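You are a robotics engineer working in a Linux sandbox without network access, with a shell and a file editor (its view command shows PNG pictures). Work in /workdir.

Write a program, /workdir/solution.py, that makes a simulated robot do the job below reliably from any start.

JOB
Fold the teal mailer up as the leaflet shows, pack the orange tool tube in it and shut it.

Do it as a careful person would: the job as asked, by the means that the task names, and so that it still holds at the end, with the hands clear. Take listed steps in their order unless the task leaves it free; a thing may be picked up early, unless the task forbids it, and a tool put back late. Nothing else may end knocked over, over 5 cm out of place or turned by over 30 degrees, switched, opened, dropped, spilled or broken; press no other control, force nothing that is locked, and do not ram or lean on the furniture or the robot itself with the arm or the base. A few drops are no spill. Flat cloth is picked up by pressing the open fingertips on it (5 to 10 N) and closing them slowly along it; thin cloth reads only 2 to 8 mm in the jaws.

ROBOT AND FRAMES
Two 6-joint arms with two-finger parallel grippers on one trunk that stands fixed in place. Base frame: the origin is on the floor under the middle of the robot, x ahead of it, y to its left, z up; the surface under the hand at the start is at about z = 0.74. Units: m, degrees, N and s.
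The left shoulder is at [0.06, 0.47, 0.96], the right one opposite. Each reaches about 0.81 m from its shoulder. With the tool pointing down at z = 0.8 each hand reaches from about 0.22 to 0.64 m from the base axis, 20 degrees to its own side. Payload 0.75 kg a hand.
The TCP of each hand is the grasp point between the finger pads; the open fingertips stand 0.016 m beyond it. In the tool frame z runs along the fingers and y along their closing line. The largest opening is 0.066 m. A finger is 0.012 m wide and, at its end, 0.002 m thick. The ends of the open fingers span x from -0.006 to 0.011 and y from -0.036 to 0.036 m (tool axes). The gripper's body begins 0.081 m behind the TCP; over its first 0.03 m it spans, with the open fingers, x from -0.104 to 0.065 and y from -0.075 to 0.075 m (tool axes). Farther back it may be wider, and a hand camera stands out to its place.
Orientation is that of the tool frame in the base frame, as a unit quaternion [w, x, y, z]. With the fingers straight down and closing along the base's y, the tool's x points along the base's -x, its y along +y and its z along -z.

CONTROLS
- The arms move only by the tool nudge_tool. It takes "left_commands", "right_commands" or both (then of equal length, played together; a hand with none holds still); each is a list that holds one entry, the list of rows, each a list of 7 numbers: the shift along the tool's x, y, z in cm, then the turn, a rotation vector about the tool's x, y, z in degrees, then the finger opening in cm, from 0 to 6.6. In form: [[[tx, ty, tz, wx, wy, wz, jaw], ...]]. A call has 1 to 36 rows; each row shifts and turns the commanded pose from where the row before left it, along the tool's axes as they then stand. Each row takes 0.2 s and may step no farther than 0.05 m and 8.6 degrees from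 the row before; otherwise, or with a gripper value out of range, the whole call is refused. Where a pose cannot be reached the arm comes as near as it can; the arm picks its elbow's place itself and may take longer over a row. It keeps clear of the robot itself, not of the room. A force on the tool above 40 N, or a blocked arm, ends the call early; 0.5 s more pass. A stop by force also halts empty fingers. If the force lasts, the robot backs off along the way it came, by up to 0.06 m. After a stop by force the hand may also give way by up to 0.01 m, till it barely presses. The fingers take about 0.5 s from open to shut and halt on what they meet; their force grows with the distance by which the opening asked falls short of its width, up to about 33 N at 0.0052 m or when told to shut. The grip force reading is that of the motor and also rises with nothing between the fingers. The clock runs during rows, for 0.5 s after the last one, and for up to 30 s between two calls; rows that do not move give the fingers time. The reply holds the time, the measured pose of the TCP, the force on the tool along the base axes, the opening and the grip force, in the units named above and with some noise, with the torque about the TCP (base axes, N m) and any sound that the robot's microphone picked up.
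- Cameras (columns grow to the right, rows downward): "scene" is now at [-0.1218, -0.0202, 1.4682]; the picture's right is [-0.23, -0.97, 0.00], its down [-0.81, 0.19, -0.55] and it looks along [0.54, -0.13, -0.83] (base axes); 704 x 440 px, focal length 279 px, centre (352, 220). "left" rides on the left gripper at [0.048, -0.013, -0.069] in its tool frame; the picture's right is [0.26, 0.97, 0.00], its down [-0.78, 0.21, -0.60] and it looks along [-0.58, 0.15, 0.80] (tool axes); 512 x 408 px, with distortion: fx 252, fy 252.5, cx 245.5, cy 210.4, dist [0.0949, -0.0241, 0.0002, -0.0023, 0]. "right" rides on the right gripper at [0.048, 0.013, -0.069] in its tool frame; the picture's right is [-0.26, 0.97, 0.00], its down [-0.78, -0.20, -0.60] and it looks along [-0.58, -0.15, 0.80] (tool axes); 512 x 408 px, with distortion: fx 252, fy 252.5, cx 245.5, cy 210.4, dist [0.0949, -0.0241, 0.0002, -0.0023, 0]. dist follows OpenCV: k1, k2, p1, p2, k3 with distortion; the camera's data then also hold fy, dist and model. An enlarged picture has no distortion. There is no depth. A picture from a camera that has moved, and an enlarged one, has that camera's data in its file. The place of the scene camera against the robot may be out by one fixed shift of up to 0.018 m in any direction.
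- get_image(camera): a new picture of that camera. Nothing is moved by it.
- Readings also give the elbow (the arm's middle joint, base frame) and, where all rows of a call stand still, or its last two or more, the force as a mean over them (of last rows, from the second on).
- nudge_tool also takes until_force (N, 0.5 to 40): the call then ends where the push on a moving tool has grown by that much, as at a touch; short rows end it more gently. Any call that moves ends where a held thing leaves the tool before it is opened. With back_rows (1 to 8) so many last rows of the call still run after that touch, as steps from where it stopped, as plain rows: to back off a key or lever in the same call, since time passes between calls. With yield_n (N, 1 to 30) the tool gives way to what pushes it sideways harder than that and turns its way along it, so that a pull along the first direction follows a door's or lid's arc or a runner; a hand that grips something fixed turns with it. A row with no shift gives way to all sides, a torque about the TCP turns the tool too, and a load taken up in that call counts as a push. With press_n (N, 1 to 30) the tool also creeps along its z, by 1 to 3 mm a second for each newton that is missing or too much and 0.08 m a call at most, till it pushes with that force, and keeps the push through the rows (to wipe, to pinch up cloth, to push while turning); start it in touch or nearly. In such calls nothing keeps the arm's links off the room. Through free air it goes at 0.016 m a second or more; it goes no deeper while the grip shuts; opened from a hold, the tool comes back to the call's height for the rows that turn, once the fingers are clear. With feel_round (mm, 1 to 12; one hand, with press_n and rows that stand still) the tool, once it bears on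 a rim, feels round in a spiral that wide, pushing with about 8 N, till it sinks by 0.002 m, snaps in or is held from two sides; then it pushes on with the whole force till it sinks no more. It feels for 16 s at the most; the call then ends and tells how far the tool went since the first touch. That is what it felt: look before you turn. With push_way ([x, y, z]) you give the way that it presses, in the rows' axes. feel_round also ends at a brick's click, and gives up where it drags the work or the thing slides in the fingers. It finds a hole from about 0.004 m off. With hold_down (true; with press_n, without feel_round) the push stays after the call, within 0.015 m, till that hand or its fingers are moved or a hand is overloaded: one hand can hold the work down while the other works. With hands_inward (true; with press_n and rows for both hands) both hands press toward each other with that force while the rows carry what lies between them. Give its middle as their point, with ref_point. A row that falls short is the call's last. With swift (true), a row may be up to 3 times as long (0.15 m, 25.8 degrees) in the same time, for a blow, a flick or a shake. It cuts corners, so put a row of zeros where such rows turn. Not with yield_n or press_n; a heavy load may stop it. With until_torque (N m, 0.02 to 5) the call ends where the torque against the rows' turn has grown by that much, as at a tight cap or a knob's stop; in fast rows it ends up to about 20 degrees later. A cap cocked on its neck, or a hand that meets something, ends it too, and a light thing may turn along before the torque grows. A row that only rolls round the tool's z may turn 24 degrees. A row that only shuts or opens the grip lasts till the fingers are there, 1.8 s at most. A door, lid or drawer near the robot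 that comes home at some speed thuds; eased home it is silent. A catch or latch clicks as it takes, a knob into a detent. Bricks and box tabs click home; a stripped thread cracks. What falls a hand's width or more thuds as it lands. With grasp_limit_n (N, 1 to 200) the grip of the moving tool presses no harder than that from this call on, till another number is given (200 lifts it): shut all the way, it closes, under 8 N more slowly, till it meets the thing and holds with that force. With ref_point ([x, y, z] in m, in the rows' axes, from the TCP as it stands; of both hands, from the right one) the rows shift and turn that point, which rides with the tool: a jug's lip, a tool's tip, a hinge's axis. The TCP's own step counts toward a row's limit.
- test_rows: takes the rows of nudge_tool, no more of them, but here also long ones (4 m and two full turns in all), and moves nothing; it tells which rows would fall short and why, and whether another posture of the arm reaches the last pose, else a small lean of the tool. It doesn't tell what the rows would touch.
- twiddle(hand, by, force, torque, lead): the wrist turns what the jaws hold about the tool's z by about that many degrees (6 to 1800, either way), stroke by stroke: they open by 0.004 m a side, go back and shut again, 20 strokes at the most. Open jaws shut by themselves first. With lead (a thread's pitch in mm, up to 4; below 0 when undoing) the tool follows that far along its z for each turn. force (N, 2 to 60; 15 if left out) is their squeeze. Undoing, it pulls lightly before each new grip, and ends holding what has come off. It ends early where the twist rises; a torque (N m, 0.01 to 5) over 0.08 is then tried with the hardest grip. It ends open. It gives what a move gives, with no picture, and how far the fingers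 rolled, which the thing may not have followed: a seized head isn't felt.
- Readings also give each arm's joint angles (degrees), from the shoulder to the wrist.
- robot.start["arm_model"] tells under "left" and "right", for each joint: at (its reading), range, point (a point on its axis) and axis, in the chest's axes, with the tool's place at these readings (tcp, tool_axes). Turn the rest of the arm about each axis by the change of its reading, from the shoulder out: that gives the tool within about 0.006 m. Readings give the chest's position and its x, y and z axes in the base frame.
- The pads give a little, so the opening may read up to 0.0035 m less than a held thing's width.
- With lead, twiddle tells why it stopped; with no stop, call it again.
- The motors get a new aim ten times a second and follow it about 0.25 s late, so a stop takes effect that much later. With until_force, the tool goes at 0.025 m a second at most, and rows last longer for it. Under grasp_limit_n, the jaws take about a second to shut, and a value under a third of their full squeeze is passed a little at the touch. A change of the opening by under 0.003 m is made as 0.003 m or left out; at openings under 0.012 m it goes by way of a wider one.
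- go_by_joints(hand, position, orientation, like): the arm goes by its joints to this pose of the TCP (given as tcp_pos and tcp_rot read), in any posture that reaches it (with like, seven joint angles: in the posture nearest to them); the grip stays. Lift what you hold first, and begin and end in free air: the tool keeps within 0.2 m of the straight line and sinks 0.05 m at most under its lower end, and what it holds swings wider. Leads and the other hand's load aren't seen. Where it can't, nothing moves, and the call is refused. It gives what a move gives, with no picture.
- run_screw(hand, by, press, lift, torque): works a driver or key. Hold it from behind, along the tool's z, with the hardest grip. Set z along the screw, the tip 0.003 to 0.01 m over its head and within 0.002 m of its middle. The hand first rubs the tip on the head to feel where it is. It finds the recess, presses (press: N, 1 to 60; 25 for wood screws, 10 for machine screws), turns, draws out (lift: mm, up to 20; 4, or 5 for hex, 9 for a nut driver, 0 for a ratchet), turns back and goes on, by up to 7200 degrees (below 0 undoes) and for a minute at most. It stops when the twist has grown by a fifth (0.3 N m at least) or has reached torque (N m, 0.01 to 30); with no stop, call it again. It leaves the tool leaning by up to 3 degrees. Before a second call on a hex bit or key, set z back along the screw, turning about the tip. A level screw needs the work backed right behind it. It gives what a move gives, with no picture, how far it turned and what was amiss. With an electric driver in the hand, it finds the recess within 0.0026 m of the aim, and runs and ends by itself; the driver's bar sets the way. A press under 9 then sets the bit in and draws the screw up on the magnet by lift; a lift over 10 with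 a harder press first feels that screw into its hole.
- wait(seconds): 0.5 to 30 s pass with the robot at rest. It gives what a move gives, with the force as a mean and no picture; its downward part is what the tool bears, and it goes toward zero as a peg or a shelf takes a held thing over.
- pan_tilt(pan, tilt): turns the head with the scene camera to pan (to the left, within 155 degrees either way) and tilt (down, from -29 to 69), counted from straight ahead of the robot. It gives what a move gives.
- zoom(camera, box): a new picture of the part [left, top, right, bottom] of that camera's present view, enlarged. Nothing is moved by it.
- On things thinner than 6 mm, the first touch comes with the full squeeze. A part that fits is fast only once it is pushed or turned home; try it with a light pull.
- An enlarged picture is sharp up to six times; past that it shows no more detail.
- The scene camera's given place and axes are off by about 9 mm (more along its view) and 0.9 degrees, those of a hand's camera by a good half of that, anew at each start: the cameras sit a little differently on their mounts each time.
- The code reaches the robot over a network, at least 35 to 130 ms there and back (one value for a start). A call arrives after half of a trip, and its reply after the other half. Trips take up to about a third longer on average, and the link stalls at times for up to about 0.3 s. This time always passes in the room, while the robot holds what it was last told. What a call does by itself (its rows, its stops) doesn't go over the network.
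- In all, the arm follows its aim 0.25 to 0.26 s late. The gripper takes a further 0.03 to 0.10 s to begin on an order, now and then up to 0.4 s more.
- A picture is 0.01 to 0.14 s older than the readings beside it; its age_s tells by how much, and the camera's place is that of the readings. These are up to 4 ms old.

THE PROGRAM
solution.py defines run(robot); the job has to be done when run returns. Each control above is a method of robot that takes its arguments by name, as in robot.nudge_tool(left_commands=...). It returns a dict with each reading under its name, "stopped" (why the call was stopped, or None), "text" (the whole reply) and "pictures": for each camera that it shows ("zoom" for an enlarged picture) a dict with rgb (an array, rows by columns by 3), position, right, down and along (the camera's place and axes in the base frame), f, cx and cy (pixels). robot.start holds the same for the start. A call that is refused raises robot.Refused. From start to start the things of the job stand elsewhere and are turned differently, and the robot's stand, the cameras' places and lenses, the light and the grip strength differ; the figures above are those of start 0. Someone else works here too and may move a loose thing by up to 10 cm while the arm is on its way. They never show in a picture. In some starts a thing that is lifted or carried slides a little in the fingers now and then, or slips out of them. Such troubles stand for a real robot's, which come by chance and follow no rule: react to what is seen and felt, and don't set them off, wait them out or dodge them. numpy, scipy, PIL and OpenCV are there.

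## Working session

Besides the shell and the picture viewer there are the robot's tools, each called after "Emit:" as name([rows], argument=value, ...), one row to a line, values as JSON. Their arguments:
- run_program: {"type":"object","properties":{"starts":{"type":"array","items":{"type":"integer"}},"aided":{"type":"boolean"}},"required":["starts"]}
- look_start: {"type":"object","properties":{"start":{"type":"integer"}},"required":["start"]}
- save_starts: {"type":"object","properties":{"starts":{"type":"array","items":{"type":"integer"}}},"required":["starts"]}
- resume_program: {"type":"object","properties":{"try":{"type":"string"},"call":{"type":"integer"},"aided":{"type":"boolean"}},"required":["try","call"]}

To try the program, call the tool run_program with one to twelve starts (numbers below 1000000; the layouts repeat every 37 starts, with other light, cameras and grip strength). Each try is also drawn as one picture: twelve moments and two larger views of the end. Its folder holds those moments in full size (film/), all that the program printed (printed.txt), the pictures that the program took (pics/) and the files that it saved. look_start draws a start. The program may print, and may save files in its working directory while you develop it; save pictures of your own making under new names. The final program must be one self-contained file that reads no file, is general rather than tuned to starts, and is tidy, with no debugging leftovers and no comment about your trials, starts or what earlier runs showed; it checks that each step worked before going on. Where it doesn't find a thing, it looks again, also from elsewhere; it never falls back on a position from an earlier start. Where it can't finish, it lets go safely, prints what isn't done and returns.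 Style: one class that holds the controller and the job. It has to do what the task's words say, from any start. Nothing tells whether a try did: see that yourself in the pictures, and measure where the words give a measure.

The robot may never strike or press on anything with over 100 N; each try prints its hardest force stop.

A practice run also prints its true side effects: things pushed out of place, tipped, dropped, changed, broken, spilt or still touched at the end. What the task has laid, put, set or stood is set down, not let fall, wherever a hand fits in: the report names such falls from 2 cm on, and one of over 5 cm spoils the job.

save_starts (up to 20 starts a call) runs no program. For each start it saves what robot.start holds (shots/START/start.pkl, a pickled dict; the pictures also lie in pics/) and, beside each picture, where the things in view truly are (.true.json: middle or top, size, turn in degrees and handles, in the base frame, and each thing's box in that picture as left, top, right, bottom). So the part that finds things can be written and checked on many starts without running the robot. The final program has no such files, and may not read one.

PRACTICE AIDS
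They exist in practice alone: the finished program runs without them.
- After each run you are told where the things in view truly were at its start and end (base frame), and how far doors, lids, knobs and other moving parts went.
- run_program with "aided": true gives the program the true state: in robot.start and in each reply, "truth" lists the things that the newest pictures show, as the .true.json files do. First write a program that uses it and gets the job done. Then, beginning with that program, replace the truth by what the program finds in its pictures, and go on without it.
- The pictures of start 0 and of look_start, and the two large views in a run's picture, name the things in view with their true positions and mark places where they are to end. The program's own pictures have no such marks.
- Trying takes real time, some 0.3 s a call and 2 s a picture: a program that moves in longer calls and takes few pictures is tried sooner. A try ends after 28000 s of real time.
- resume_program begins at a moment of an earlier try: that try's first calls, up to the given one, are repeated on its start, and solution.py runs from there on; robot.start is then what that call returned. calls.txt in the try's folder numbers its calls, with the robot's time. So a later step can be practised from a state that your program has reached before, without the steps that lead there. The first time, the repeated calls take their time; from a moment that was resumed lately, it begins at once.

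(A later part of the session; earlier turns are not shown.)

```bash
cd /workdir && cat lg.sh; for s in 1 2; do echo == $s; grep -n "STEP" runs/060_start$s/log.txt | cut -c1-60 | awk '{printf "%s; ", $0}' | sed 's/[0-9]*:#/#/g; s/STEP //g'; echo; done; awk '/STEP pack the tube/{p=1} p' runs/060_start1/log.txt | sed -E 's/ (fw|bw|[lr](fe|be|o|t|i))=[-0-9]+(\([-0-9]+\)|\?)?//g' | cut -c1-150 | head -70
```

```text
#!/bin/bash
# lg.sh run from to [grep -v pattern]; K=keys to keep
awk -v a=$2 -v b=$3 '{n=substr($1,2)+0; if ($1 ~ /^#/) last=n; if (last>=a && last<=b) print}' /workdir/runs/$1*/log.txt | grep -v -E " (adjust|tube) ${4:+|$4}" | sed -E 's/ [0-9]+s / /; s/ t0//; s/ n[0-9]+ M/ M/; s/\[ +/[/g' | python3 -c "
import sys,re,os
K=os.environ.get('K')
for l in sys.stdin:
    if K: l=re.sub(r' ([a-z]+)=[-0-9()?]+',lambda m:m.group(0) if m.group(1) in K.split() else '',l)
    l=re.sub(r'(-?\d+)\.0\b',r'\1',l); l=re.sub(' +',' ',l).replace('| |','|').replace('| M','M').rstrip()
    print(l[:int(os.environ.get('W',150))])"
== 1
#21 26s put the tube aside ; #36 52s slide the mailer ; #51 76s measure the arms ; #88 136s raise the back wall ; #152 239s slide the mailer ; #167 264s raise the front wall ; #229 362s slide the mailer ; #251 394s fold the left back ear ; #279 438s fold the left front ear ; #307 477s fold the right back ear ; #335 519s fold the right front ear ; #363 558s slide the mailer ; #378 581s bring the back wall upright ; #397 617s slide the mailer ; #412 640s fold the left side ; #464 717s fold the right side ; #516 796s fold the left wing ; #545 842s fold the right wing ; #572 887s pack the tube ; #593 921s centre the tube ; #607 943s shut the lid ; #663 1015s shut the lid ; #684 1052s shut the lid ; #705 1089s shut the lid ; #726 1126s shut the lid ; #747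 1164s shut the lid ; 
== 2
#21 26s put the tube aside ; #36 53s slide the mailer ; #51 78s measure the arms ; #88 138s raise the back wall ; #148 239s slide the mailer ; #163 264s raise the front wall ; #225 362s slide the mailer ; #240 389s fold the left back ear ; #268 432s fold the left front ear ; #296 470s fold the right back ear ; #324 513s fold the right front ear ; #352 552s bring the back wall upright ; #371 588s fold the left side ; #427 667s fold the right side ; #482 746s fold the right side ; #507 782s fold the left wing ; #534 826s fold the right wing ; #561 870s pack the tube ; #582 904s centre the tube ; #596 925s shut the lid ; 
#572 887s STEP pack the tube 
#575 894s tube 489.0 416.0 6.0 78.9 true 481 408 7 z13 t0
#578 899s took 25.3 | lw=99 rw=99 | M[-8 -1  0] 0 t0
#583 908s tube 363.0 23.0 -86.0 43.1 true 354 35 89 z89 t12
#584 908s look 388 40 -0 sh0.91 n201 M[-8  0 -1] 0 t0 | t=5(1) lw=98 rw=99
#584 908s offset 19.8
#588 913s down -7.3 18.0 19.1 | | M[-8  0  0] 0 t0 lerr[ 2 -2  5]
#592 921s look 387 41 -0 sh0.90 n301 M[-8  0 -1] 0 t0 | t=5(1) lw=99 rw=98
#593 921s tube 384.0 53.0 92.0 46.5 true 373 52 90 z16 t0
#593 921s STEP centre the tube 
#596 927s look 387 41 -0 sh0.91 n215 M[-8  0 -1] 0 t0 | t=5(1) lw=98 rw=98
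#602 935s down -9.5 0.0 17.9 | | M[-8  0  0] 0 t0
#606 943s look 387 41 -0 sh0.86 n286 M[-9  0 -1] 0 t0 | l=-4(0) t=5(1) lw=99 rw=98
#607 943s tube 384.0 38.0 92.0 46.0 true 371 38 89 z16 t0
#607 943s STEP shut the lid 
#610 950s look 386 41 -0 sh0.83 n274 M[-8  0 -1] 0 t0 | l=-5(0) t=6(1) lw=99 rw=98
#614 953s look 387 41 -0 sh0.87 n285 M[-9  0  0] 0 t0 | l=-5(0) t=6(1) lw=99 rw=98
#615 953s look 386 41 -0 sh0.85 n276 M[-8  0  0] 0 t0 | l=-7(0) t=6(1) lw=99 rw=98
#620 961s grip 1.9 | lw=98 rw=98 | M[-8  0  1] 0 t0
#622 968s tuck  | lw=98 rw=98 t=89 | M[-7  0  0] -1 t0 lerr[ 4  0 10] rerr[-2 -4 -1]
#624 972s bent  | lw=98 rw=98 t=47 | M[-7  0  0] -1 t0 rerr[-2 -4 -1]
#626 975s shut 3.0 50.0 43.5 rerr[-2 -4 -1]
#627 976s shut 6.0 66.0 48.6 rerr[-2 -4 -1]
#629 977s shut 8.0 84.0 48.6 | lw=98 l=9 rw=98 t=84 | M[-7  0  0] -1 t0 rerr[-2 -4 -1]
#631 979s shut 8.0 100.0 40.0 | lw=98 l=7 rw=98 t=110 | M[-7  0  0] -1 t0 lerr[ 0  1 -4] rerr[-2 -4 -1]
#632 980s shut 12.0 108.0 34.9 lerr[3 1 2] rerr[-2 -4 -1]
#633 981s shut 22.0 108.0 35.5 lerr[ 4 -1  5] rerr[-2 -4 -1]
#635 983s shut 33.0 108.0 41.0 | lw=98 l=27 rw=98 t=109 | M[-7  0  0] -1 t0 lerr[ 1 -3  6] rerr[-2 -4 -1]
#636 984s shut 44.0 110.0 41.3 lerr[-1 -3  5] rerr[-2 -4 -1]
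#640 988s shut 54.0 113.0 39.0 | lw=98 l=57 rw=98 t=112 | M[2 1 0] 0 t0 lerr[ 3  0 -3] rerr[-3 -5 -2]
#643 990s shut 61.0 113.0 39.4 | lw=98 l=65 rw=98 t=107 | M[0 3 0] 0 t0 lerr[ 0  3 -3] rerr[-4 -6 -3]
#646 992s shut 67.0 111.0 39.4 | lw=98 l=69 rw=98 t=104 | M[1 2 0] 0 t0 rerr[-4 -6 -3]
#648 993s shut 71.0 109.0 39.0 | lw=98 l=72 rw=98 t=102 | M[1 2 0] 0 t0 rerr[-4 -6 -3]
#652 997s shut 74.0 106.0 34.9 | lw=98 l=74 rw=98 t=101 | M[1 2 0] 0 t0 rerr[-4 -6 -3]
#654 999s shut 76.0 | lw=98 l=79 rw=98 t=99 | M[-8  2  0] 1 t0 lerr[-8 -1 -4] rerr[-4 -6 -3]
#656 1000s shut 84.0 | lw=98 l=88 rw=98 t=91 | M[-8  2  0] 1 t0 lerr[-7 -1 -6] rerr[-4 -6 -3]
#658 1003s shut 90.0 | lw=98 l=92 rw=98 t=88 | M[-8  2  0] 1 t0 lerr[-7  0 -2] rerr[-4 -6 -3]
#663 1015s look 386 44 1 sh0.87 n243 M[-8  0 -1] -0 t0 | l=78? t=96? lw=99? rw=98
#663 1015s STEP shut the lid 
#666 1020s look 386 44 1 sh0.84 n233 M[-8  0 -1] -0 t0 | l=78(92) t=96(88) lw=99 rw=98
#670 1024s look 386 44 1 sh0.84 n231 M[-8  0  0] -0 t0 | l=78(92) t=96(88) lw=99 rw=98
#671 1024s look 386 44 1 sh0.83 n231 M[-8  0  0] -0 t0 | l=79(92) t=96(88) lw=99 rw=98
#675 1036s shut 76.0 | lw=98 l=91 rw=98 t=88 | M[-8  0  0] -0 t0 lerr[-3  2 -2] rerr[-1 -5 -1]
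#677 1037s shut 84.0 | lw=98 l=91 rw=98 t=88 | M[-8  0  0] -0 t0 lerr[-3  3 -5] rerr[-1 -5 -1]
#679 1040s shut 90.0 | lw=98 l=92 rw=98 t=88 | M[-8  0  0] -0 t0 lerr[-2  3 -2] rerr[-1 -5 -2]
#684 1052s look 386 44 1 sh0.84 n238 M[-8  0 -1] -0 t0 | l=78? t=96? lw=99? rw=98
#684 1052s STEP shut the lid 
#687 1057s look 386 44 1 sh0.84 n234 M[-8  0 -1] -0 t0 | l=78(92) t=96(88) lw=99 rw=98
#691 1061s look 386 45 1 sh0.83 n230 M[-7  0 -1] -0 t0 | l=78(92) t=96(88) lw=99 rw=98
#692 1061s look 386 45 1 sh0.85 n235 M[-7  0 -1] -0 t0 | l=77(92) t=96(88) lw=99 rw=98
#696 1073s shut 76.0 | lw=98 l=91 rw=98 t=88 | M[-8  0  0] -0 t0 lerr[-2 -1 -3] rerr[-2 -5 -1]
#698 1074s shut 84.0 | lw=98 l=91 rw=98 t=88 | M[-8  0  0] -0 t0 lerr[-3  2 -5] rerr[-2 -5 -1]
#700 1078s shut 90.0 | lw=98 l=92 rw=98 t=88 | M[-8  0  0] -0 t0 lerr[-2  2 -2] rerr[-2 -5 -1]
#705 1089s look 386 45 1 sh0.84 n236 M[-7  0 -1] -0 t0 | l=78? t=96? lw=99? rw=98
#705 1089s STEP shut the lid 
#708 1094s look 386 45 1 sh0.84 n233 M[-7 -1 -1] -0 t0 | l=78(92) t=96(88) lw=99 rw=98
#712 1098s look 386 45 1 sh0.83 n230 M[-7  0 -1] -0 t0 | l=78(92) t=96(88) lw=99 rw=98
#713 1098s look 386 45 1 sh0.84 n233 M[-7  0 -1] -0 t0 | l=78(92) t=96(88) lw=99 rw=98
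#717 1110s shut 76.0 | lw=98 l=91 rw=98 t=88 | M[-7  0  0] -0 t0 rerr[-2 -5 -1]
#719 1112s shut 84.0 | lw=98 l=91 rw=98 t=88 | M[-7  0  0] -0 t0 rerr[-3 -5 -1]
#721 1115s shut 90.0 | lw=98 l=92 rw=98 t=88 | M[-7  0  0] -0 t0 lerr[-2  2 -3] rerr[-2 -5 -1]
#726 1126s look 387 45 1 sh0.84 n237 M[-8  0 -1] -0 t0 | l=78? t=96? lw=99? rw=98
#726 1126s STEP shut the lid 
#729 1131s look 387 45 1 sh0.85 n236 M[-8  0 -1] -0 t0 | l=78(92) t=96(88) lw=99 rw=98
#733 1135s look 387 45 1 sh0.83 n232 M[-8  0 -1] -0 t0 | l=78(92) t=96(88) lw=99 rw=98
#734 1135s look 387 45 1 sh0.84 n233 M[-8  0 -1] -0 t0 | l=78(92) t=96(88) lw=99 rw=98
#738 1147s shut 76.0 | lw=98 l=91 rw=98 t=88 | M[-8  0  0] -0 t0 lerr[-2  0 -3] rerr[-3 -8 -3]
#740 1148s shut 84.0 | lw=98 l=91 rw=98 t=88 | M[-8  0  0] -0 t0 lerr[ 0  0 -4] rerr[-3 -8 -3]
#742 1152s shut 90.0 | lw=98 l=92 rw=98 t=88 | M[-8  0  0] -0 t0 lerr[-2  3 -2] rerr[-3 -8 -4]
#747 1164s look 387 45 1 sh0.83 n236 M[-7  0 -1] -0 t0 | l=78? t=96? lw=99? rw=98
```

View /workdir/runs/060_start1/film.png

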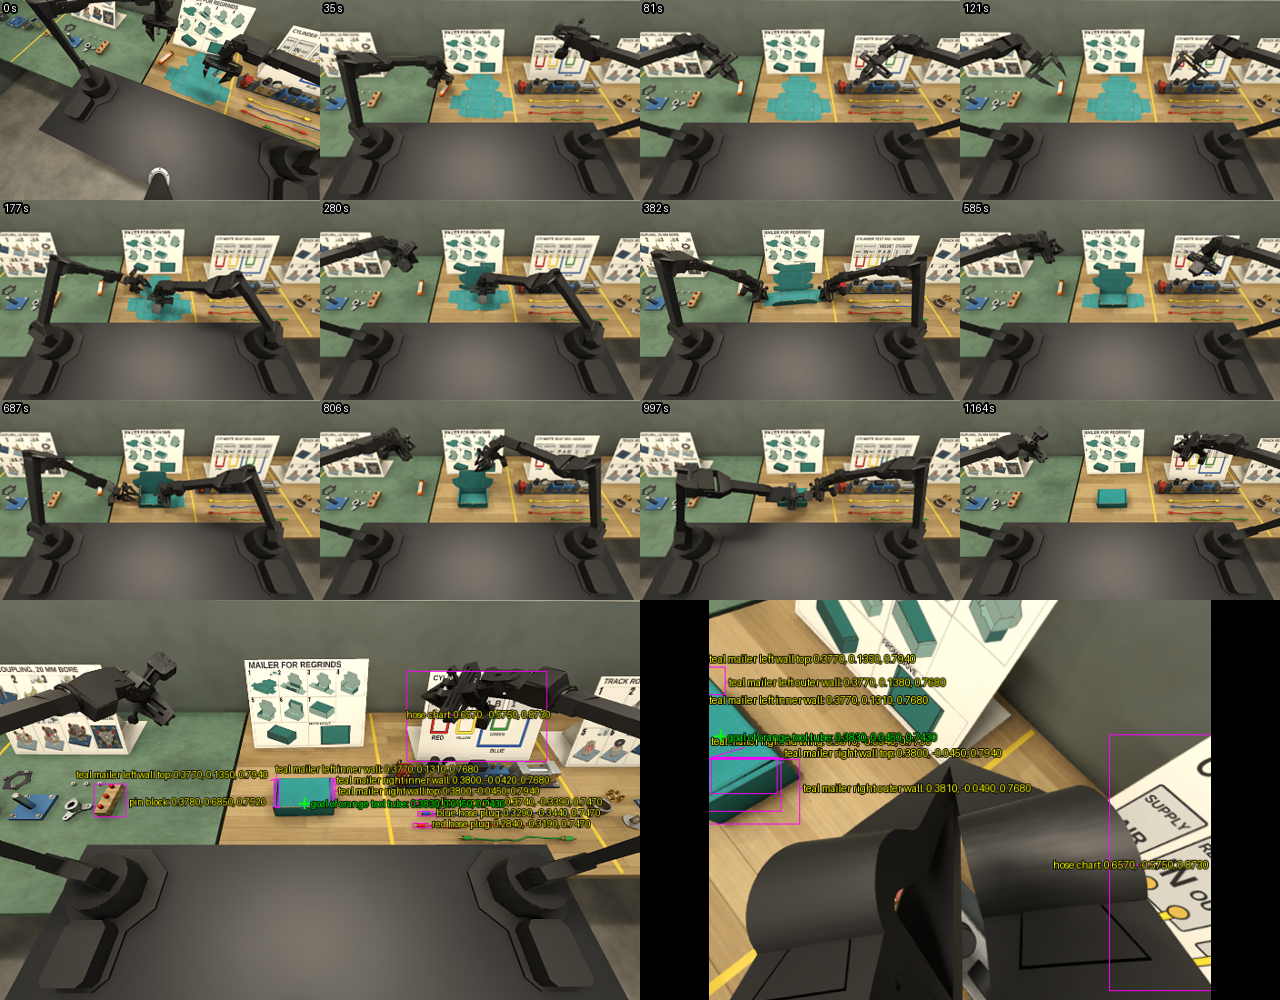

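```bash
cd /workdir && for s in 2 6; do echo == $s; awk '/STEP pack the tube/{p=1} p' runs/060_start$s/log.txt | sed -E 's/ (fw|bw|[lr](fe|be|o|t|i))=[-0-9]+(\([-0-9]+\)|\?)?//g; s/ [0-9]+s / /; s/ [lr]w=9[789]//g' | cut -c1-130 | head -48; done; echo == 9;  awk '/STEP pack the tube/{p=1} p' runs/060_start9/log.txt | sed -E 's/ (fw|bw|[lr](fe|be|o|t|i))=[-0-9]+(\([-0-9]+\)|\?)?//g; s/ [0-9]+s / /; s/ [lr]w=9[789]//g' | cut -c1-130 | head -36
```

```text
== 2
#561 STEP pack the tube 
#564 tube 492.0 416.0 -154.0 68.3 true 494 406 -153 z13 t0
#567 took 25.6 | | M[ 0 -4  0] 0 t0
#572 tube 360.0 8.0 -88.0 47.2 true 361 3 -87 z88 t12
#573 look 385 14 2 sh0.89 n227 M[ 1 -3 -1] 0 t0 | t=6(1)
#573 offset 5.5
#577 down -9.3 -0.1 18.2 | | M[ 1 -3  0] 0 t0 lerr[0 0 4]
#581 look 384 15 2 sh0.82 n256 M[ 0 -3 -1] -0 t0 | t=6(1)
#582 tube 381.0 8.0 -88.0 80.3 true 378 5 -87 z16 t0
#582 STEP centre the tube 
#585 look 384 15 2 sh0.79 n208 M[ 0 -3 -1] -0 t0 | t=6(1)
#591 down -8.0 0.6 19.0 | | M[ 0 -3  0] -0 t0
#595 look 384 15 2 sh0.82 n257 M[ 0 -3 -1] -0 t0 | t=6(1)
#596 tube 381.0 17.0 -88.0 80.7 true 378 12 -87 z16 t0
#596 STEP shut the lid 
#599 look 384 15 2 sh0.82 n255 M[ 0 -3 -1] -0 t0 | t=6(1)
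#603 look 384 16 2 sh0.81 n254 M[ 0 -3 -1] -0 t0 | t=6(1)
#604 look 384 16 2 sh0.82 n258 M[ 0 -3 -1] -0 t0 | t=6(1)
#609 grip 1.8 | | M[ 0 -3  1] -0 t0
#611 tuck  | t=86 | M[ 0 -3  0] -0 t0 lerr[ 1 -2 10]
#613 bent  | t=45 | M[ 0 -3  0] -0 t0
#615 shut 3.0 50.0 43.6
#616 shut 6.0 66.0 48.6
#618 shut 8.0 84.0 48.6 | l=8 t=84 | M[ 0 -3  0] -0 t0
#620 shut 8.0 100.0 40.0 | l=7 t=108 | M[ 0 -3  0] -0 t0
#621 shut 12.0 108.0 34.9
#622 shut 22.0 108.0 35.6 lerr[5 1 7]
#624 shut 33.0 108.0 41.0 | l=28 t=108 | M[ 0 -3  0] -0 t0 lerr[ 1 -2  6]
#625 shut 44.0 110.0 41.4 lerr[-4 -2 -5]
#629 shut 54.0 113.0 38.9 | l=53 t=121 | M[ 1 -3  0] -0 t0 rerr[-2 -5 -1]
#631 shut 61.0 113.0 39.2 | l=60 t=120 | M[ 1 -3  0] -0 t0 rerr[-2 -5 -1]
#634 shut 67.0 111.0 39.2 | l=68 t=116 | M[ 1 -3  0] -0 t0 rerr[-1 -5 -1]
#636 shut 71.0 109.0 39.2 | l=71 t=115 | M[ 1 -3  0] -0 t0 rerr[-1 -5 -1]
#640 shut 74.0 106.0 35.3 | l=73 t=121 | M[ 1 -3  0] -0 t0 lerr[4 1 0] rerr[-1 -5 -1]
#642 shut 76.0 | l=66 t=102 | M[-26   0   1] 7 t1 lerr[-3 -4  7] rerr[ -7  -7 -10]
#643 FORCE l [-3 12 36]
#644 shut 84.0 | l=65 t=105 | M[-26   0   1] 6 t0 lerr[ 2 -4 18] rerr[ -7  -7 -11]
STOP #645 stopped in row 2 (left hand): the force on the tool passed its limit at 45 N (the readings are from after the stop); the
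#649 look 388 9 7 sh0.04 n5 M[39 97  0] 0 t0 | l=70(52) t=70
== 6
#633 STEP pack the tube 
#636 tube 492.0 416.0 22.0 71.8 true 494 412 24 z13 t0
#639 took 25.5 | | M[1 2 0] -0 t0
#644 tube 354.0 -4.0 -88.0 41.7 true 360 10 90 z86 t12
#645 look 384 13 -0 sh0.76 n188 M[ 1  2 -1] 0 t0 | t=6(1)
#645 offset 17.6
#649 down -6.8 15.0 19.7 | | M[1 2 0] 0 t0 lerr[ 2 -3  6]
#653 look 384 13 -0 sh0.77 n248 M[ 1  2 -1] 0 t0 | t=6(1)
#654 tube 381.0 26.0 92.0 67.3 true 379 27 91 z16 t0
#654 STEP centre the tube 
#657 look 384 13 -0 sh0.75 n175 M[ 1  2 -1] 0 t0 | t=6(1)
#663 down -9.8 -1.4 18.0 | | M[1 2 0] 0 t0
#667 look 383 13 -0 sh0.77 n247 M[ 1  2 -1] 0 t0 | l=-4(0) t=6(1)
#668 tube 378.0 8.0 90.0 54.6 true 377 11 91 z16 t0
#668 STEP shut the lid 
#671 look 383 13 -0 sh0.77 n246 M[ 1  2 -1] 0 t0 | l=-4(0) t=6(1)
#675 look 383 13 -0 sh0.77 n243 M[ 1  2 -1] 0 t0 | t=6(1)
#676 look 383 13 -0 sh0.77 n243 M[ 1  2 -1] 0 t0 | l=-5(0) t=6(1)
#681 grip 1.8 | | M[1 2 1] 0 t0 rerr[-1 -7 -2]
#683 tuck  | t=90 | M[1 2 0] 0 t0 lerr[ 1 -2  8] rerr[-2 -8 -3]
#685 bent  | t=48 | M[1 2 0] 0 t0 rerr[-2 -8 -3]
#687 shut 3.0 50.0 43.5 rerr[-2 -8 -3]
#688 shut 6.0 66.0 48.6 rerr[-2 -8 -3]
#690 shut 8.0 84.0 48.6 | l=6 t=79 | M[1 2 0] 0 t0 lerr[3 1 6] rerr[-2 -8 -3]
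#692 shut 8.0 100.0 40.5 | l=9 t=112 | M[1 2 0] 0 t0 lerr[-2  0 -6] rerr[-2 -8 -3]
#693 shut 12.0 108.0 35.4 rerr[-2 -8 -3]
#694 shut 22.0 108.0 35.7 lerr[4 1 6] rerr[-2 -8 -3]
#696 shut 33.0 108.0 40.8 | l=27 t=109 | M[1 2 0] 0 t0 lerr[2 0 7] rerr[-2 -8 -3]
#697 shut 44.0 110.0 41.4 lerr[-2 -1 -5] rerr[-2 -8 -3]
#701 shut 54.0 113.0 39.3 | l=54 t=119 | M[4 4 0] -1 t0 rerr[-4 -6 -4]
#704 shut 61.0 113.0 39.9 | l=63 t=118 | M[4 4 0] -1 t0 rerr[-4 -6 -3]
#707 shut 67.0 111.0 39.9 | l=67 t=117 | M[4 4 0] -1 t0 rerr[-4 -6 -3]
#709 shut 71.0 109.0 39.9 | l=71 t=114 | M[4 4 0] -1 t0 rerr[-4 -6 -3]
#712 shut 74.0 106.0 35.7 | l=74 t=110 | M[4 4 0] 0 t0 rerr[-5 -7 -4]
#714 shut 76.0 | l=67 t=100 | M[-21   6   5] 4 t4 lerr[-3 -4  9] rerr[-4 -7 -4]
#715 FORCE l [ 0  9 31]
#716 shut 84.0 | l=66 t=101 | M[-21   6   2] 4 t2 lerr[ 0 -4 20] rerr[-5 -7 -4]
#721 look 379 19 3 sh0.29 n71 M[-33   6   0] 0 t0 | l=56(69) t=70??
== 9
#717 STEP pack the tube 
#720 tube 492.0 419.0 -32.0 84.3 true 490 406 -31 z13 t0
#723 took 25.5 | | M[-3 -6  0] 0 t0
#728 tube 360.0 59.0 92.0 52.5 true 360 43 -90 z88 t12
#729 look 387 48 -0 sh0.86 n222 M[-2 -5  0] 0 t0 | t=5(1)
#729 offset -9.4
#733 down -7.9 -0.3 18.5 | | M[-2 -5  0] 0 t0 lerr[1 0 4]
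#737 look 386 49 0 sh0.75 n280 M[-2 -6 -1] -0 t0 | t=5(1)
#738 tube 384.0 47.0 -92.0 46.4 true 379 42 -90 z16 t0
#738 STEP shut the lid 
#741 look 386 49 -0 sh0.79 n289 M[-2 -6  0] 0 t0 | t=5(1)
#745 look 387 49 0 sh0.76 n277 M[-3 -6  1] -0 t0 | t=5(1)
#746 look 387 49 0 sh0.80 n290 M[-3 -6  1] -0 t0 | l=-4(-0) t=5(1)
#751 grip 2.1 | | M[-3 -6  1] -0 t0
#753 tuck  | t=95 | M[-3 -6  0] -0 t0 lerr[-1 -1  5]
#755 bent  | t=50 | M[-3 -6  0] -0 t0 rerr[-2 -3  0]
#757 shut 3.0 50.0 43.9 rerr[-2 -3  0]
#758 shut 6.0 66.0 48.1 rerr[-2 -3  0]
#760 shut 8.0 84.0 48.1 | l=7 t=92 | M[-3 -6  0] -0 t0 rerr[-2 -3  0]
#762 shut 8.0 100.0 40.6 | l=8 t=105 | M[-3 -6  0] -0 t0 rerr[-2 -3  0]
#763 shut 12.0 108.0 35.6 lerr[1 0 4] rerr[-2 -3  0]
#764 shut 22.0 108.0 36.1 lerr[ 4 -1 10] rerr[-2 -3  0]
#766 shut 33.0 108.0 41.1 | l=26 t=110 | M[-3 -6  0] -0 t0 lerr[ 1 -1  7] rerr[-3 -3  0]
#767 shut 44.0 110.0 41.1 lerr[-1 -1  3] rerr[-2 -3  0]
#770 shut 54.0 113.0 39.3 | l=62 t=122 | M[-3 -6  0] -1 t0 lerr[ -2   0 -11] rerr[-2 -3  0]
#773 shut 61.0 113.0 39.0 | l=67 t=122 | M[-2 -6  0] -1 t0 lerr[ 0  5 -8] rerr[-2 -3  0]
#776 shut 67.0 111.0 40.6 | l=66 t=121 | M[-2 -6  0] -1 t0 rerr[-2 -3  0]
#779 shut 71.0 109.0 40.8 | l=66 t=118 | M[-2 -6  0] -1 t0 lerr[ 2 -1  5] rerr[-2 -3  0]
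#783 shut 74.0 106.0 34.6 | l=71 t=113 | M[-2 -6  0] -1 t0 lerr[-2 -3  4] rerr[-2 -3  0]
#785 shut 76.0 | l=72 t=101 | M[-8 -5  0] 2 t0 lerr[-8 -5  5] rerr[-3 -3  0]
#787 shut 84.0 | l=87 t=92 | M[-8 -5  0] 2 t0 lerr[-10  -3  -4] rerr[-3 -4 -1]
#789 shut 90.0 | l=92 t=88 | M[-8 -5  0] 2 t0 lerr[-9 -2 -2] rerr[-3 -4 -1]
#794 look 381 50 2 sh0.85 n239 M[-3 -6  0] -0 t0 | l=78? t=96??
#794 STEP shut the lid 
#797 look 381 50 2 sh0.83 n232 M[-2 -6 -1] -0 t0 | l=78(91) t=96(88)
#801 look 381 50 2 sh0.83 n229 M[-2 -6 -1] -0 t0 | l=78(91) t=96(88)
```

```bash
cd /workdir && cat pv.py; ls runs/060_start2/pics | tail -22 | tr '\n' ' '; python3 pv.py 4 0.62 060_start2:629,634,640,642,644,649 060_start6:701,707,712,714,716,721
```

```text
"""pv.py COLS SCALE run:call,call,... -> m.png (pictures by call number; last picture at or before that call)"""
import sys,glob,os
from PIL import Image,ImageDraw
def files(run):
    d=glob.glob(f'/workdir/runs/{run}*')[0]; C=[l.split() for l in open(d+'/calls.txt')]
    N=[int(c[0]) for c in C if c[3] in('zoom','get_image')]
    F=sorted(f for f in glob.glob(d+'/pics/*.png') if not os.path.basename(f).startswith('000'))
    if len(F)>len(N):
        Z=[f for f in F if 'zoom' in f]; NZ=[int(c[0]) for c in C if c[3]=='zoom']; return dict(zip(NZ[-len(Z):],Z))
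    return dict(zip(N[-len(F):],F))
def path(run,n): F=files(run); return F[max(k for k in F if k<=n)]
if __name__=='__main__':
    cols,sc=int(sys.argv[1]),float(sys.argv[2]); L=[]
    for a in sys.argv[3:]:
        run,ns=a.split(':')
        for n in ns.split(','):
            i=Image.open(path(run,int(n))).convert('RGB'); i=i.resize((int(704*sc),int(440*sc)),Image.LANCZOS); d=ImageDraw.Draw(i); d.rectangle([0,0,110,11],fill=(0,0,0)); d.text((2,0),f'{run} {n}',fill=(255,255,0)); L.append(i)
    w,h=L[0].size; W=Image.new('RGB',(w*cols,h*-(-len(L)//cols)))
    for k,i in enumerate(L): W.paste(i,(k%cols*w,k//cols*h))
    W.save('/workdir/m.png')
675_zoom.json 675_zoom.png 679_zoom.json 679_zoom.png 684_zoom.json 684_zoom.png 687_zoom.json 687_zoom.png 690_zoom.json 690_zoom.png 692_zoom.json 692_zoom.png 696_zoom.json 696_zoom.png 698_zoom.json 698_zoom.png 700_zoom.json 700_zoom.png 705_zoom.json 705_zoom.png 706_scene.json 706_scene.png 
```

View /workdir/m.png

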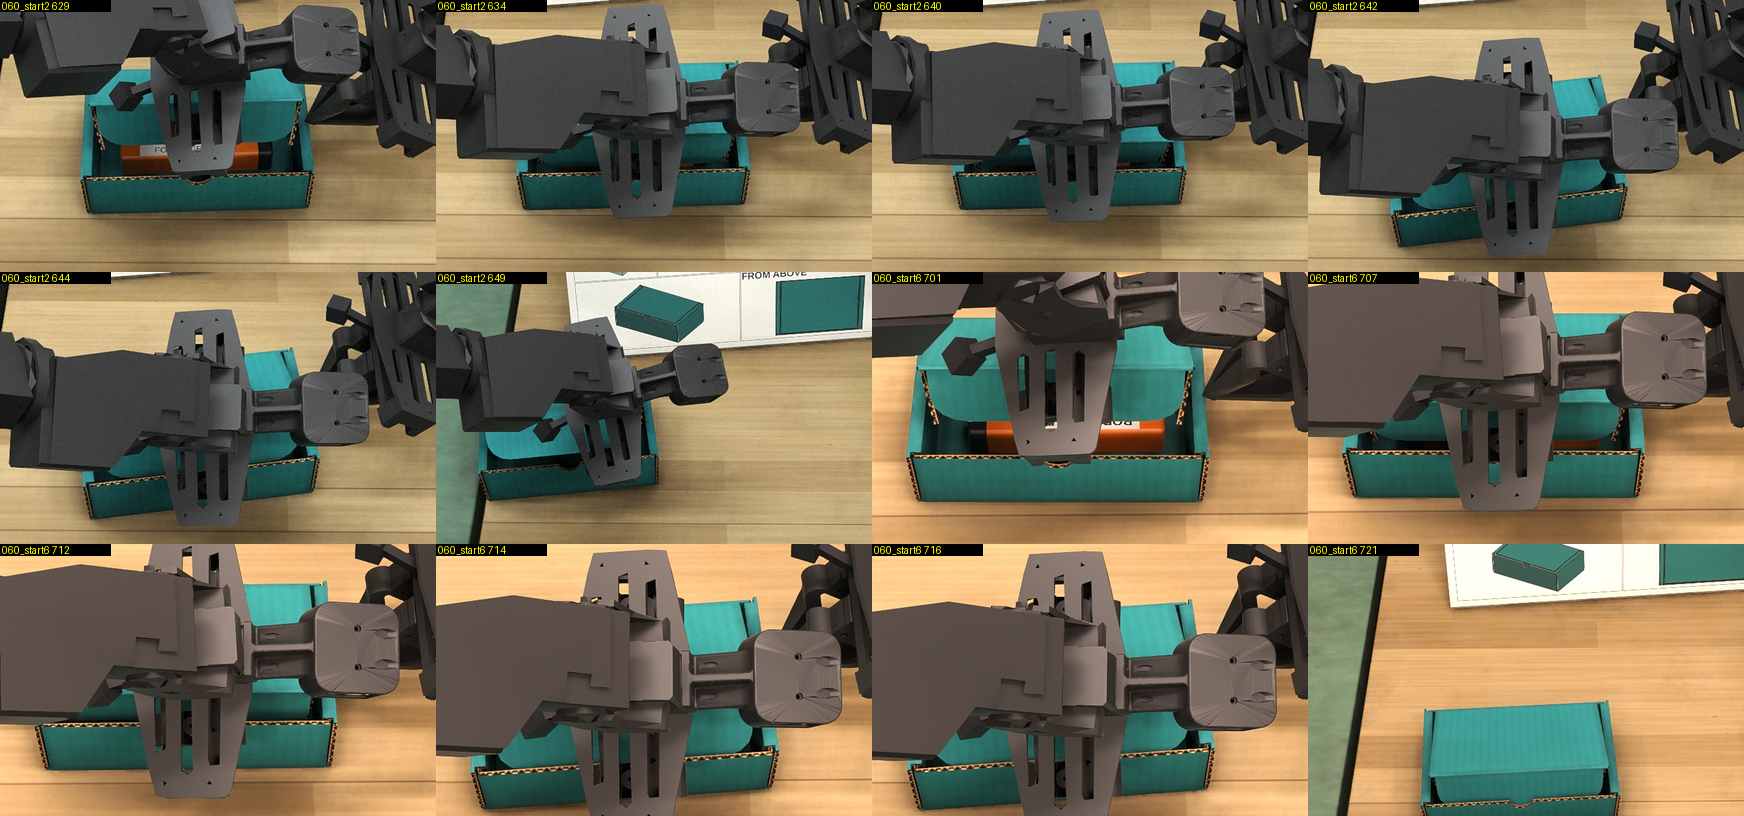

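```bash
cd /workdir && cat dv.py | head -40; cat dry.py; python3 pv.py 3 0.75 060_start1:663 060_start9:794 059_start3:2000
```

```text
from see import *
import json,glob,time,pickle
from dev import load
np.set_printoptions(precision=2,suppress=True,linewidth=200)
FLAT=dict.fromkeys(PANELS,0.)
ab=lambda k:''.join(w[0] for w in k.split())
def doubt(pose,ang=1e-3,**k): return np.r_[pose,[k.get(ab(n),ang) for n in PANELS]]
def draw(c,cam,pose,ang,span=3):
    o,A=pose; pn,pt,px,out=borders(c,1000*(cam[0]-o)@A,A.T@cam[1],folded(ang)); off,f,h=offsets(c,px,out,span)
    im=cv2.resize(c['rgb'],None,fx=2,fy=2)[:,:,::-1].copy()
    for p,o_,a,b,n in zip(px,off,f,h,out):
        cv2.circle(im,tuple(int(x) for x in 2*p+1),2,(0,255,0) if a and abs(o_)<0.7 else (0,255,255) if a and abs(o_)<1.5 else (255,0,0) if b else (0,0,255),-1)
    return im
def show(a): return ' '.join(f'{ab(k)}={v:.0f}' for k,v in a.items() if abs(v)>0.5)
def pic(f): return colours(load(f))
def ang(base=FLAT,**k): return {n:float(k.get(ab(n),base[n])) for n in PANELS}
def relcam(cam,p,true):
    """camera such that the fitted pose p becomes the true one"""
    R=true[1]@p[1].T; return true[0]+R@(cam[0]-p[0]),R@cam[1]
"""kinematic dry run: joint margins of each op over poses and faults"""
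from harness import *
import ctl,inspect,collections
ctl.Q_LOW[:]=-9; ctl.Q_HIGH[:]=9
class Null:
    Refused=KeyError
    def wait(s,**k): pass
class Dry(Job):
    def __init__(s,x,y,h,fault):
        s.fault=fault; s.origin=np.array([x,y,TABLE]); s.axes=turn(Z,h); s.end=1; s.angles=dict(FLAT); s.robot=Null(); s.jaw={k:0 for k in SIDE}; s.push={k:0*Z for k in SIDE}; s.goal={}; s.rec=[]; s.w=2.5; s.clicks=0; s.tabs=Counter(); s.stands=dict(back=0,front=0); s.overfold=dict(back=148,front=153)
        for k in SIDE: s.jump(k,s.home(k,REST))
    def log(s,h,q):
        f=[x.function for x in inspect.stack(0)[2:7] if x.function not in('move','reach','follow','leave','approach','let_go','carry','hold_down','jump')][0]; s.rec.append((f,h,np.degrees(q)))
    def jump(s,h,way,near=UPRIGHT): s.goal[h]=(*way[:2],s.solve(h,*way[:2],near)); s.log(h,[s.goal[h][2]])
    def move(s,ways,speed=150,hold=0,spin=33,**k):
        for h,st in s.plan(ways,max(speed,150),spin).items(): s.log(h,[s.goal[h][2]]+[a[2] for a in st]); s.goal[h]=st[-1][:3]; s.jaw[h]=st[-1][4]; s.push[h]=st[-1][5]
    def joints(s,h): return s.goal[h][2]
    def width(s,h): return s.w if s.jaw[h]<1 else s.jaw[h]
    def note(s,*a,**k): pass
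    def look(s,*c):
        for n in c:
            if 'ear' in n: s.angles[n]=15
            elif 'wall' in n: s.angles[n]=145
            elif n!='lid': s.angles[n+' inner']=12
    def spot_tube(s,near,*a,**k): return (near,s.axes)
def ops_(s,name):
    if name=='pack': s.w=25; s.tube=np.array([.49,np.random.choice([.35,.41]),.74]),turn(Z,np.random.uniform(0,360)); return s.pack_tube()
    a=name.split()
    if a[0]=='centre': s.w=25; s.tube=s.origin+[-.01,.015,0],s.axes; return s.centre_tube()
    if a[0]=='relid': s.angles.update(lid=int(a[1]),tuck=70); return s.shut_lid()
    if a[0]=='reside': s.angles[a[1]+' outer']=int(a[2]); return s.fold_side(a[1])
    if a[0]=='nudge': s.angles[a[1]+' wall']=int(a[2]); return s.nudge_wall(a[1],int(a[3]))
    if a[0]=='fold_ear': s.angles[f'{a[1]} {a[2]} ear']=-25
    getattr(s,a[0])(*a[1:])
def test(name,xs,ys,n=14,hh=4):
    rng=np.random.default_rng(1); W=collections.defaultdict(list); bad=[]
    for i in range(n):
        x,y,h=xs[i%2],ys[i//2%2],hh*(1 if i//4%2 else -1); s=Dry(x,y,h,{k:rng.normal(size=18)*ARM_DOUBT*0.8 for k in SIDE})
        try: ops_(s,name)
        except RuntimeError as e: bad.append((x,y,h,s.rec[-1][0],str(e)[4:9]))
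        for f,hand,q in s.rec: W[f,hand].append([q[:,2].min(),abs(q[:,3]).max(),abs(q[:,5]).max(),q[:,4].min(),q[:,4].max(),abs(np.diff(q,axis=0)).max() if len(q)>1 else 0,q[:,1].max(),x,y,h,abs(q[:,4]).min()])
    t=''
    for k,v in W.items():
        v=np.array(v); c=[('q3',0,v[:,0].argmin(),v[:,0].min()<30),('q4',1,v[:,1].argmax(),v[:,1].max()>168),('q6',2,v[:,2].argmax(),v[:,2].max()>168),('q5',3,v[:,3].argmin(),v[:,3].min()<-100),('q5',4,v[:,4].argmax(),v[:,4].max()>120),('step',5,v[:,5].argmax(),v[:,5].max()>30),('q2',6,v[:,6].argmax(),v[:,6].max()>66),('|q5|',10,v[:,10].argmin(),v[:,10].min()<14)]
        e=' '.join(f'{n_}={v[i,j]:.0f}@{v[i,7]:.2f},{v[i,8]:.2f},{v[i,9]:.0f}' for n_,j,i,b in c if b)
        if e: t+=f'\n    {k[0]} {k[1]}: {e}'
    print(name,f'BAD {len(bad)} {bad[:3]}' if bad else 'ok',t)
if __name__=='__main__':
    A=sys.argv[1:]
    for name,xs,ys in [('fold_wall back',(.27,.37),(-.02,.02)),('fold_wall front',(.41,.43),(-.02,.02))]+[(n,(.375,.395),(-.006,.048)) for n in ('nudge back 91 70','nudge front 91 70','nudge back 80 100','nudge front 80 100','fold_ear left back','fold_ear left front','fold_ear right back','fold_ear right front','fold_side left','fold_side right','fold_wing left','fold_wing right','pack','shut_lid','centre','relid 40','relid 58','relid 70','reside left 50','reside right 50','reside left 90','reside right 90')]:
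        if not A or any(a in name for a in A): test(name,xs,ys,8)
```

View /workdir/m.png

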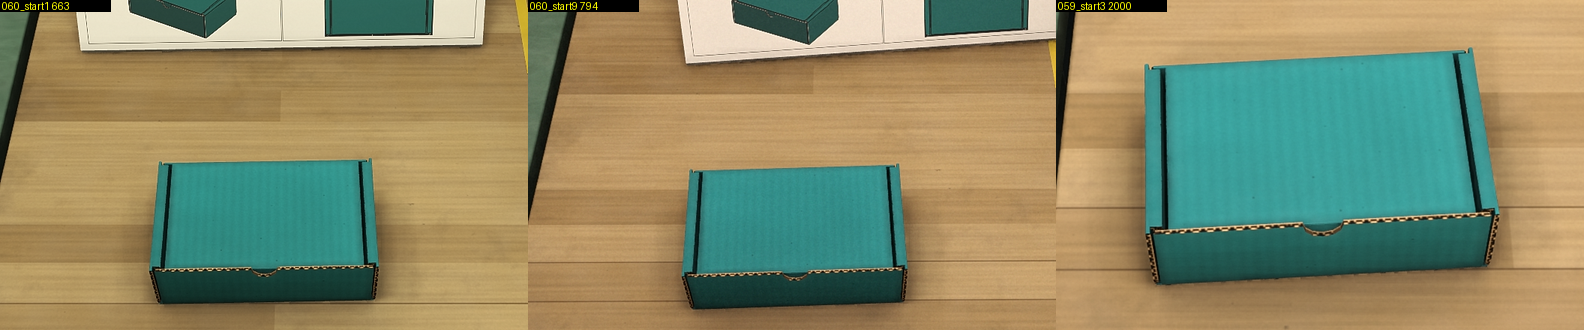

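```bash
cd /workdir && sed -n 274,352p see.py
```

```text
class Eyes(Ctl):
    # ---------------------------------------------------------------- seeing

    def picture(self, points=None):
        """A new picture of the scene camera, enlarged round these points, and where that camera truly is."""
        if points is None:
            picture = self.wide = self.robot.get_image(camera='scene')['pictures']['scene']
        else:
            place, view = self.true_camera('scene', self.wide, None, self.fault['scene'])
            pixels, size = project(self.wide, (points - place) @ view), np.array(self.wide['rgb'].shape[1::-1])
            half = size * np.clip(((np.ptp(pixels, axis=0) + 18) / size).max(), 1 / 6, 1) / 2
            middle = np.clip((pixels.min(0) + pixels.max(0)) / 2, half, size - half)
            picture = self.robot.zoom(camera='scene', box=[float(a) for a in (*(middle - half), *(middle + half))])['pictures']['zoom']
        return colours(picture), self.true_camera('scene', picture, None, self.fault['scene'])

    def true_camera(self, name, picture, q, fault):
        place, view = camera_pose(picture)
        tilt = Rotation.from_rotvec(fault[-3:]).as_matrix()
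        if name == 'scene':
            return place + fault[:3], tilt @ view
        (p, R), (true_p, true_R) = forward(name, q)[:2], self.true_tcp(name, q, fault)
        return true_p + true_R @ ((place - p) @ R + fault[12:15]), true_R @ tilt @ R.T @ view

    def extent(self):
        return self.origin + np.vstack(corners(self.angles)) @ self.axes.T / 1000

    def find_mailer(self, headings, pans=(0, 25, -25)):
        """Search the whole bench for the mailer, turning the head if need be."""
        for pan in pans:
            if pan != self.pan:
                self.pan, self.reply = pan, self.robot.pan_tilt(pan=pan, tilt=55)
            picture, camera = self.picture()
            for _ in range(1 + (max(self.angles.values()) > 30)):
                (self.origin, self.axes), score = search(picture, camera, self.origin, self.angles, headings)
            if score > 0.4:
                return
        raise RuntimeError('the mailer is not to be seen')

    def sight(self, name):
        """Take a picture of the flat blank and keep it for finding out how the robot's readings err."""
        if name == 'scene':
            picture, q = self.picture(self.extent())[0], None
        else:
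            picture, q = colours(self.robot.get_image(camera=name)['pictures'][name]), self.joints(name)
        self.sights.append(dict(name=name, picture=picture, q=q, place=len(self.places) - 1, merit=0))
        self.match(self.sights[-1], anew=True)

    def match(self, sight, anew=False):
        """Fit the blank in a kept picture; keep the best fit as its pose in that camera's axes, with its weight."""
        picture = sight['picture']
        camera = self.true_camera(sight['name'], picture, sight['q'], self.fault[sight['name']])
        poses = [(self.origin, self.axes)]
        if anew:
            poses.append(search(picture, camera, self.origin, FLAT, heading_of(self.axes) + np.arange(-10, 11, 4))[0])
        for pose in poses:
            result = fit(picture, camera, pose, FLAT, doubts([30, 30, 30, 5, 5, 5]), (24, 16, 12, 8, 5, 3, 3, 3)[0 if anew else 3:])
            if share(result) > 0.65 and merit(result) > max(50, sight['merit']):
                (origin, axes), lever = result[0], np.eye(6)
                lever[:3, 3:] = np.radians(np.cross(np.eye(3), 1000 * (origin - camera[0]) @ axes).T)
                spread = result[4][:6, :6] + lever @ np.diag([0.3] * 3 + [0.05] * 3) ** 2 @ lever.T * (sight['name'] != 'scene')
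                sight.update(merit=merit(result), pose=((origin - camera[0]) @ camera[1], camera[1].T @ axes),
                             weight=np.linalg.inv(np.linalg.cholesky(spread)))

    def adjust(self):
        """Find the errors of both arms and all cameras, and the blank's places, that best explain all sights."""
        doubt = np.r_[ARM_DOUBT, ARM_DOUBT, SCENE_DOUBT]
        good = [sight for sight in self.sights if sight['merit']]

        def split(x):
            return dict(left=x[:18], right=x[18:36], scene=x[36:42]), x[42:].reshape(-1, 3)

        def errors(x):
            (fault, places), rows = split(x), [x[:42] / doubt]
            for sight in good:
                p, R = self.true_camera(sight['name'], sight['picture'], sight['q'], fault[sight['name']])
                (*place, heading), (shift, tilt) = places[sight['place']], sight['pose']
                axes = turn(Z, heading)
                miss = sight['weight'] @ np.r_[1000 * (p + R @ shift - [*place, TABLE]) @ axes, np.degrees(rotvec(axes.T @ R @ tilt))]
                rows.append(miss / (1 + miss @ miss / 25) ** 0.25)
```

```bash
cd /workdir && for s in 6 9; do echo == $s; grep "STEP" runs/060_start$s/log.txt | sed -E 's/ [0-9]+s STEP//' | tr '\n' ';'; echo; done; grep -h -E "FORCE|STOP" runs/060_start{1,2,6,9}/log.txt | cut -c1-60 | tr '\n' ';'; echo; for s in 1 2 6 9; do echo == $s; K="bw fw" W=90 ./lg.sh 060_start$s 0 400 | grep -A1 -E "pressed" | grep -v "^--" | awk '/pressed/{l=$0} /look/{print l; print}' ; done
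```

```text
== 6
#21 put the tube aside ;#36 slide the mailer ;#51 measure the arms ;#88 raise the back wall ;#149 slide the mailer ;#162 slide the mailer ;#177 raise the front wall ;#237 slide the mailer ;#257 raise the front wall ;#299 slide the mailer ;#314 fold the left back ear ;#342 fold the left front ear ;#370 fold the right back ear ;#398 fold the right front ear ;#426 bring the back wall upright ;#445 fold the left side ;#452 slide the mailer ;#469 fold the left side ;#523 fold the right side ;#579 fold the left wing ;#606 fold the right wing ;#633 pack the tube ;#654 centre the tube ;#668 shut the lid ;
== 9
#21 put the tube aside ;#36 slide the mailer ;#51 measure the arms ;#88 raise the back wall ;#109 raise the back wall ;#171 slide the mailer ;#186 raise the front wall ;#248 slide the mailer ;#263 raise the front wall ;#307 slide the mailer ;#322 fold the left back ear ;#350 fold the left front ear ;#378 fold the right back ear ;#406 fold the right front ear ;#434 bring the back wall upright ;#453 fold the left side ;#462 slide the mailer ;#477 fold the left side ;#533 fold the left side ;#569 fold the right side ;#626 fold the right side ;#663 fold the left wing ;#690 fold the right wing ;#717 pack the tube ;#738 shut the lid ;#794 shut the lid ;#815 shut the lid ;#836 shut the lid ;#857 shut the lid ;#878 shut the lid ;
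#158 253s FORCE r [ -9 -11  28];#42 68s FORCE r [ -9 -14  27];#643 982s FORCE l [-3 12 36];STOP #645 stopped in row 2 (left hand): the force on the too;STOP #156 stopped in row 4 (right hand): the force on the to;#715 1110s FORCE l [ 0  9 31];#177 286s FORCE r [ -8 -14  30];
== 1
#146 pressed 12.8 -2.9 22.9 23 26 | bw=151 M[-7 -1 0] 0 rerr[3 -1 2]
#150 look 329 3 -7 sh0.91 M[-6 0 -1] -0 | bw=89
#223 pressed 6.4 -1.5 20 15.7 24.7 | bw=83 fw=147 M[5 0 0] -1 rerr[-2 6 4]
#227 look 454 -3 3 sh0.89 M[-8 1 -1] 0 | fw=86? bw=83?
== 2
#142 pressed 9.6 -1.8 25.6 22.3 24.9 | bw=151 M[3 -3 0] 0 rerr[6 0 1]
#146 look 260 1 -5 sh0.86 M[3 -2 0] -1 | bw=90
#219 pressed 5.3 -2.2 17.4 17.6 25.7 | bw=78 fw=148 M[11 -3 0] -0 rerr[1 4 5]
#223 look 450 -0 3 sh0.87 M[0 -4 0] -0 | fw=87? bw=79?
== 6
#143 pressed 10.5 -4.9 25.2 25.1 22.6 | bw=153 M[2 1 0] 0 rerr[5 -3 -1]
#147 look 293 -4 -6 sh0.85 M[3 2 0] -0 | bw=91
#229 pressed 8 -28.4 23.5 28.3 4.7 | bw=81 fw=76 M[53 23 0] 5 rerr[-5 -6 -16]
#233 look 476 49 2 sh0.07 M[55 20 0] 0 | fw=12(74) bw=84?
#293 pressed 8.2 -1.6 15.5 17.6 24.6 | bw=76 fw=152 M[11 6 0] -2 rerr[2 4 6]
#297 look 451 4 2 sh0.84 M[1 2 -1] -0 | fw=89? bw=78?
== 9
#165 pressed 4.1 -6 23.3 23.2 23.1 | bw=154 M[-1 -5 0] -0 rerr[3 -1 -1]
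#169 look 329 -5 -6 sh0.89 M[0 -4 -1] -0 | bw=92
#242 pressed 3 -3 19.4 17.5 23.8 | bw=84 fw=143 M[15 -6 0] 0 rerr[-1 5 3]
#246 look 459 -4 2 sh0.85 M[-3 -5 0] 0 | fw=83? bw=85?
#301 pressed 7.6 -2.3 15 17.7 24.2 | bw=78 fw=153 M[8 -2 0] -3 rerr[2 4 5]
#305 look 440 0 -1 sh0.87 M[-3 -4 -1] -0 | fw=89? bw=79?
```

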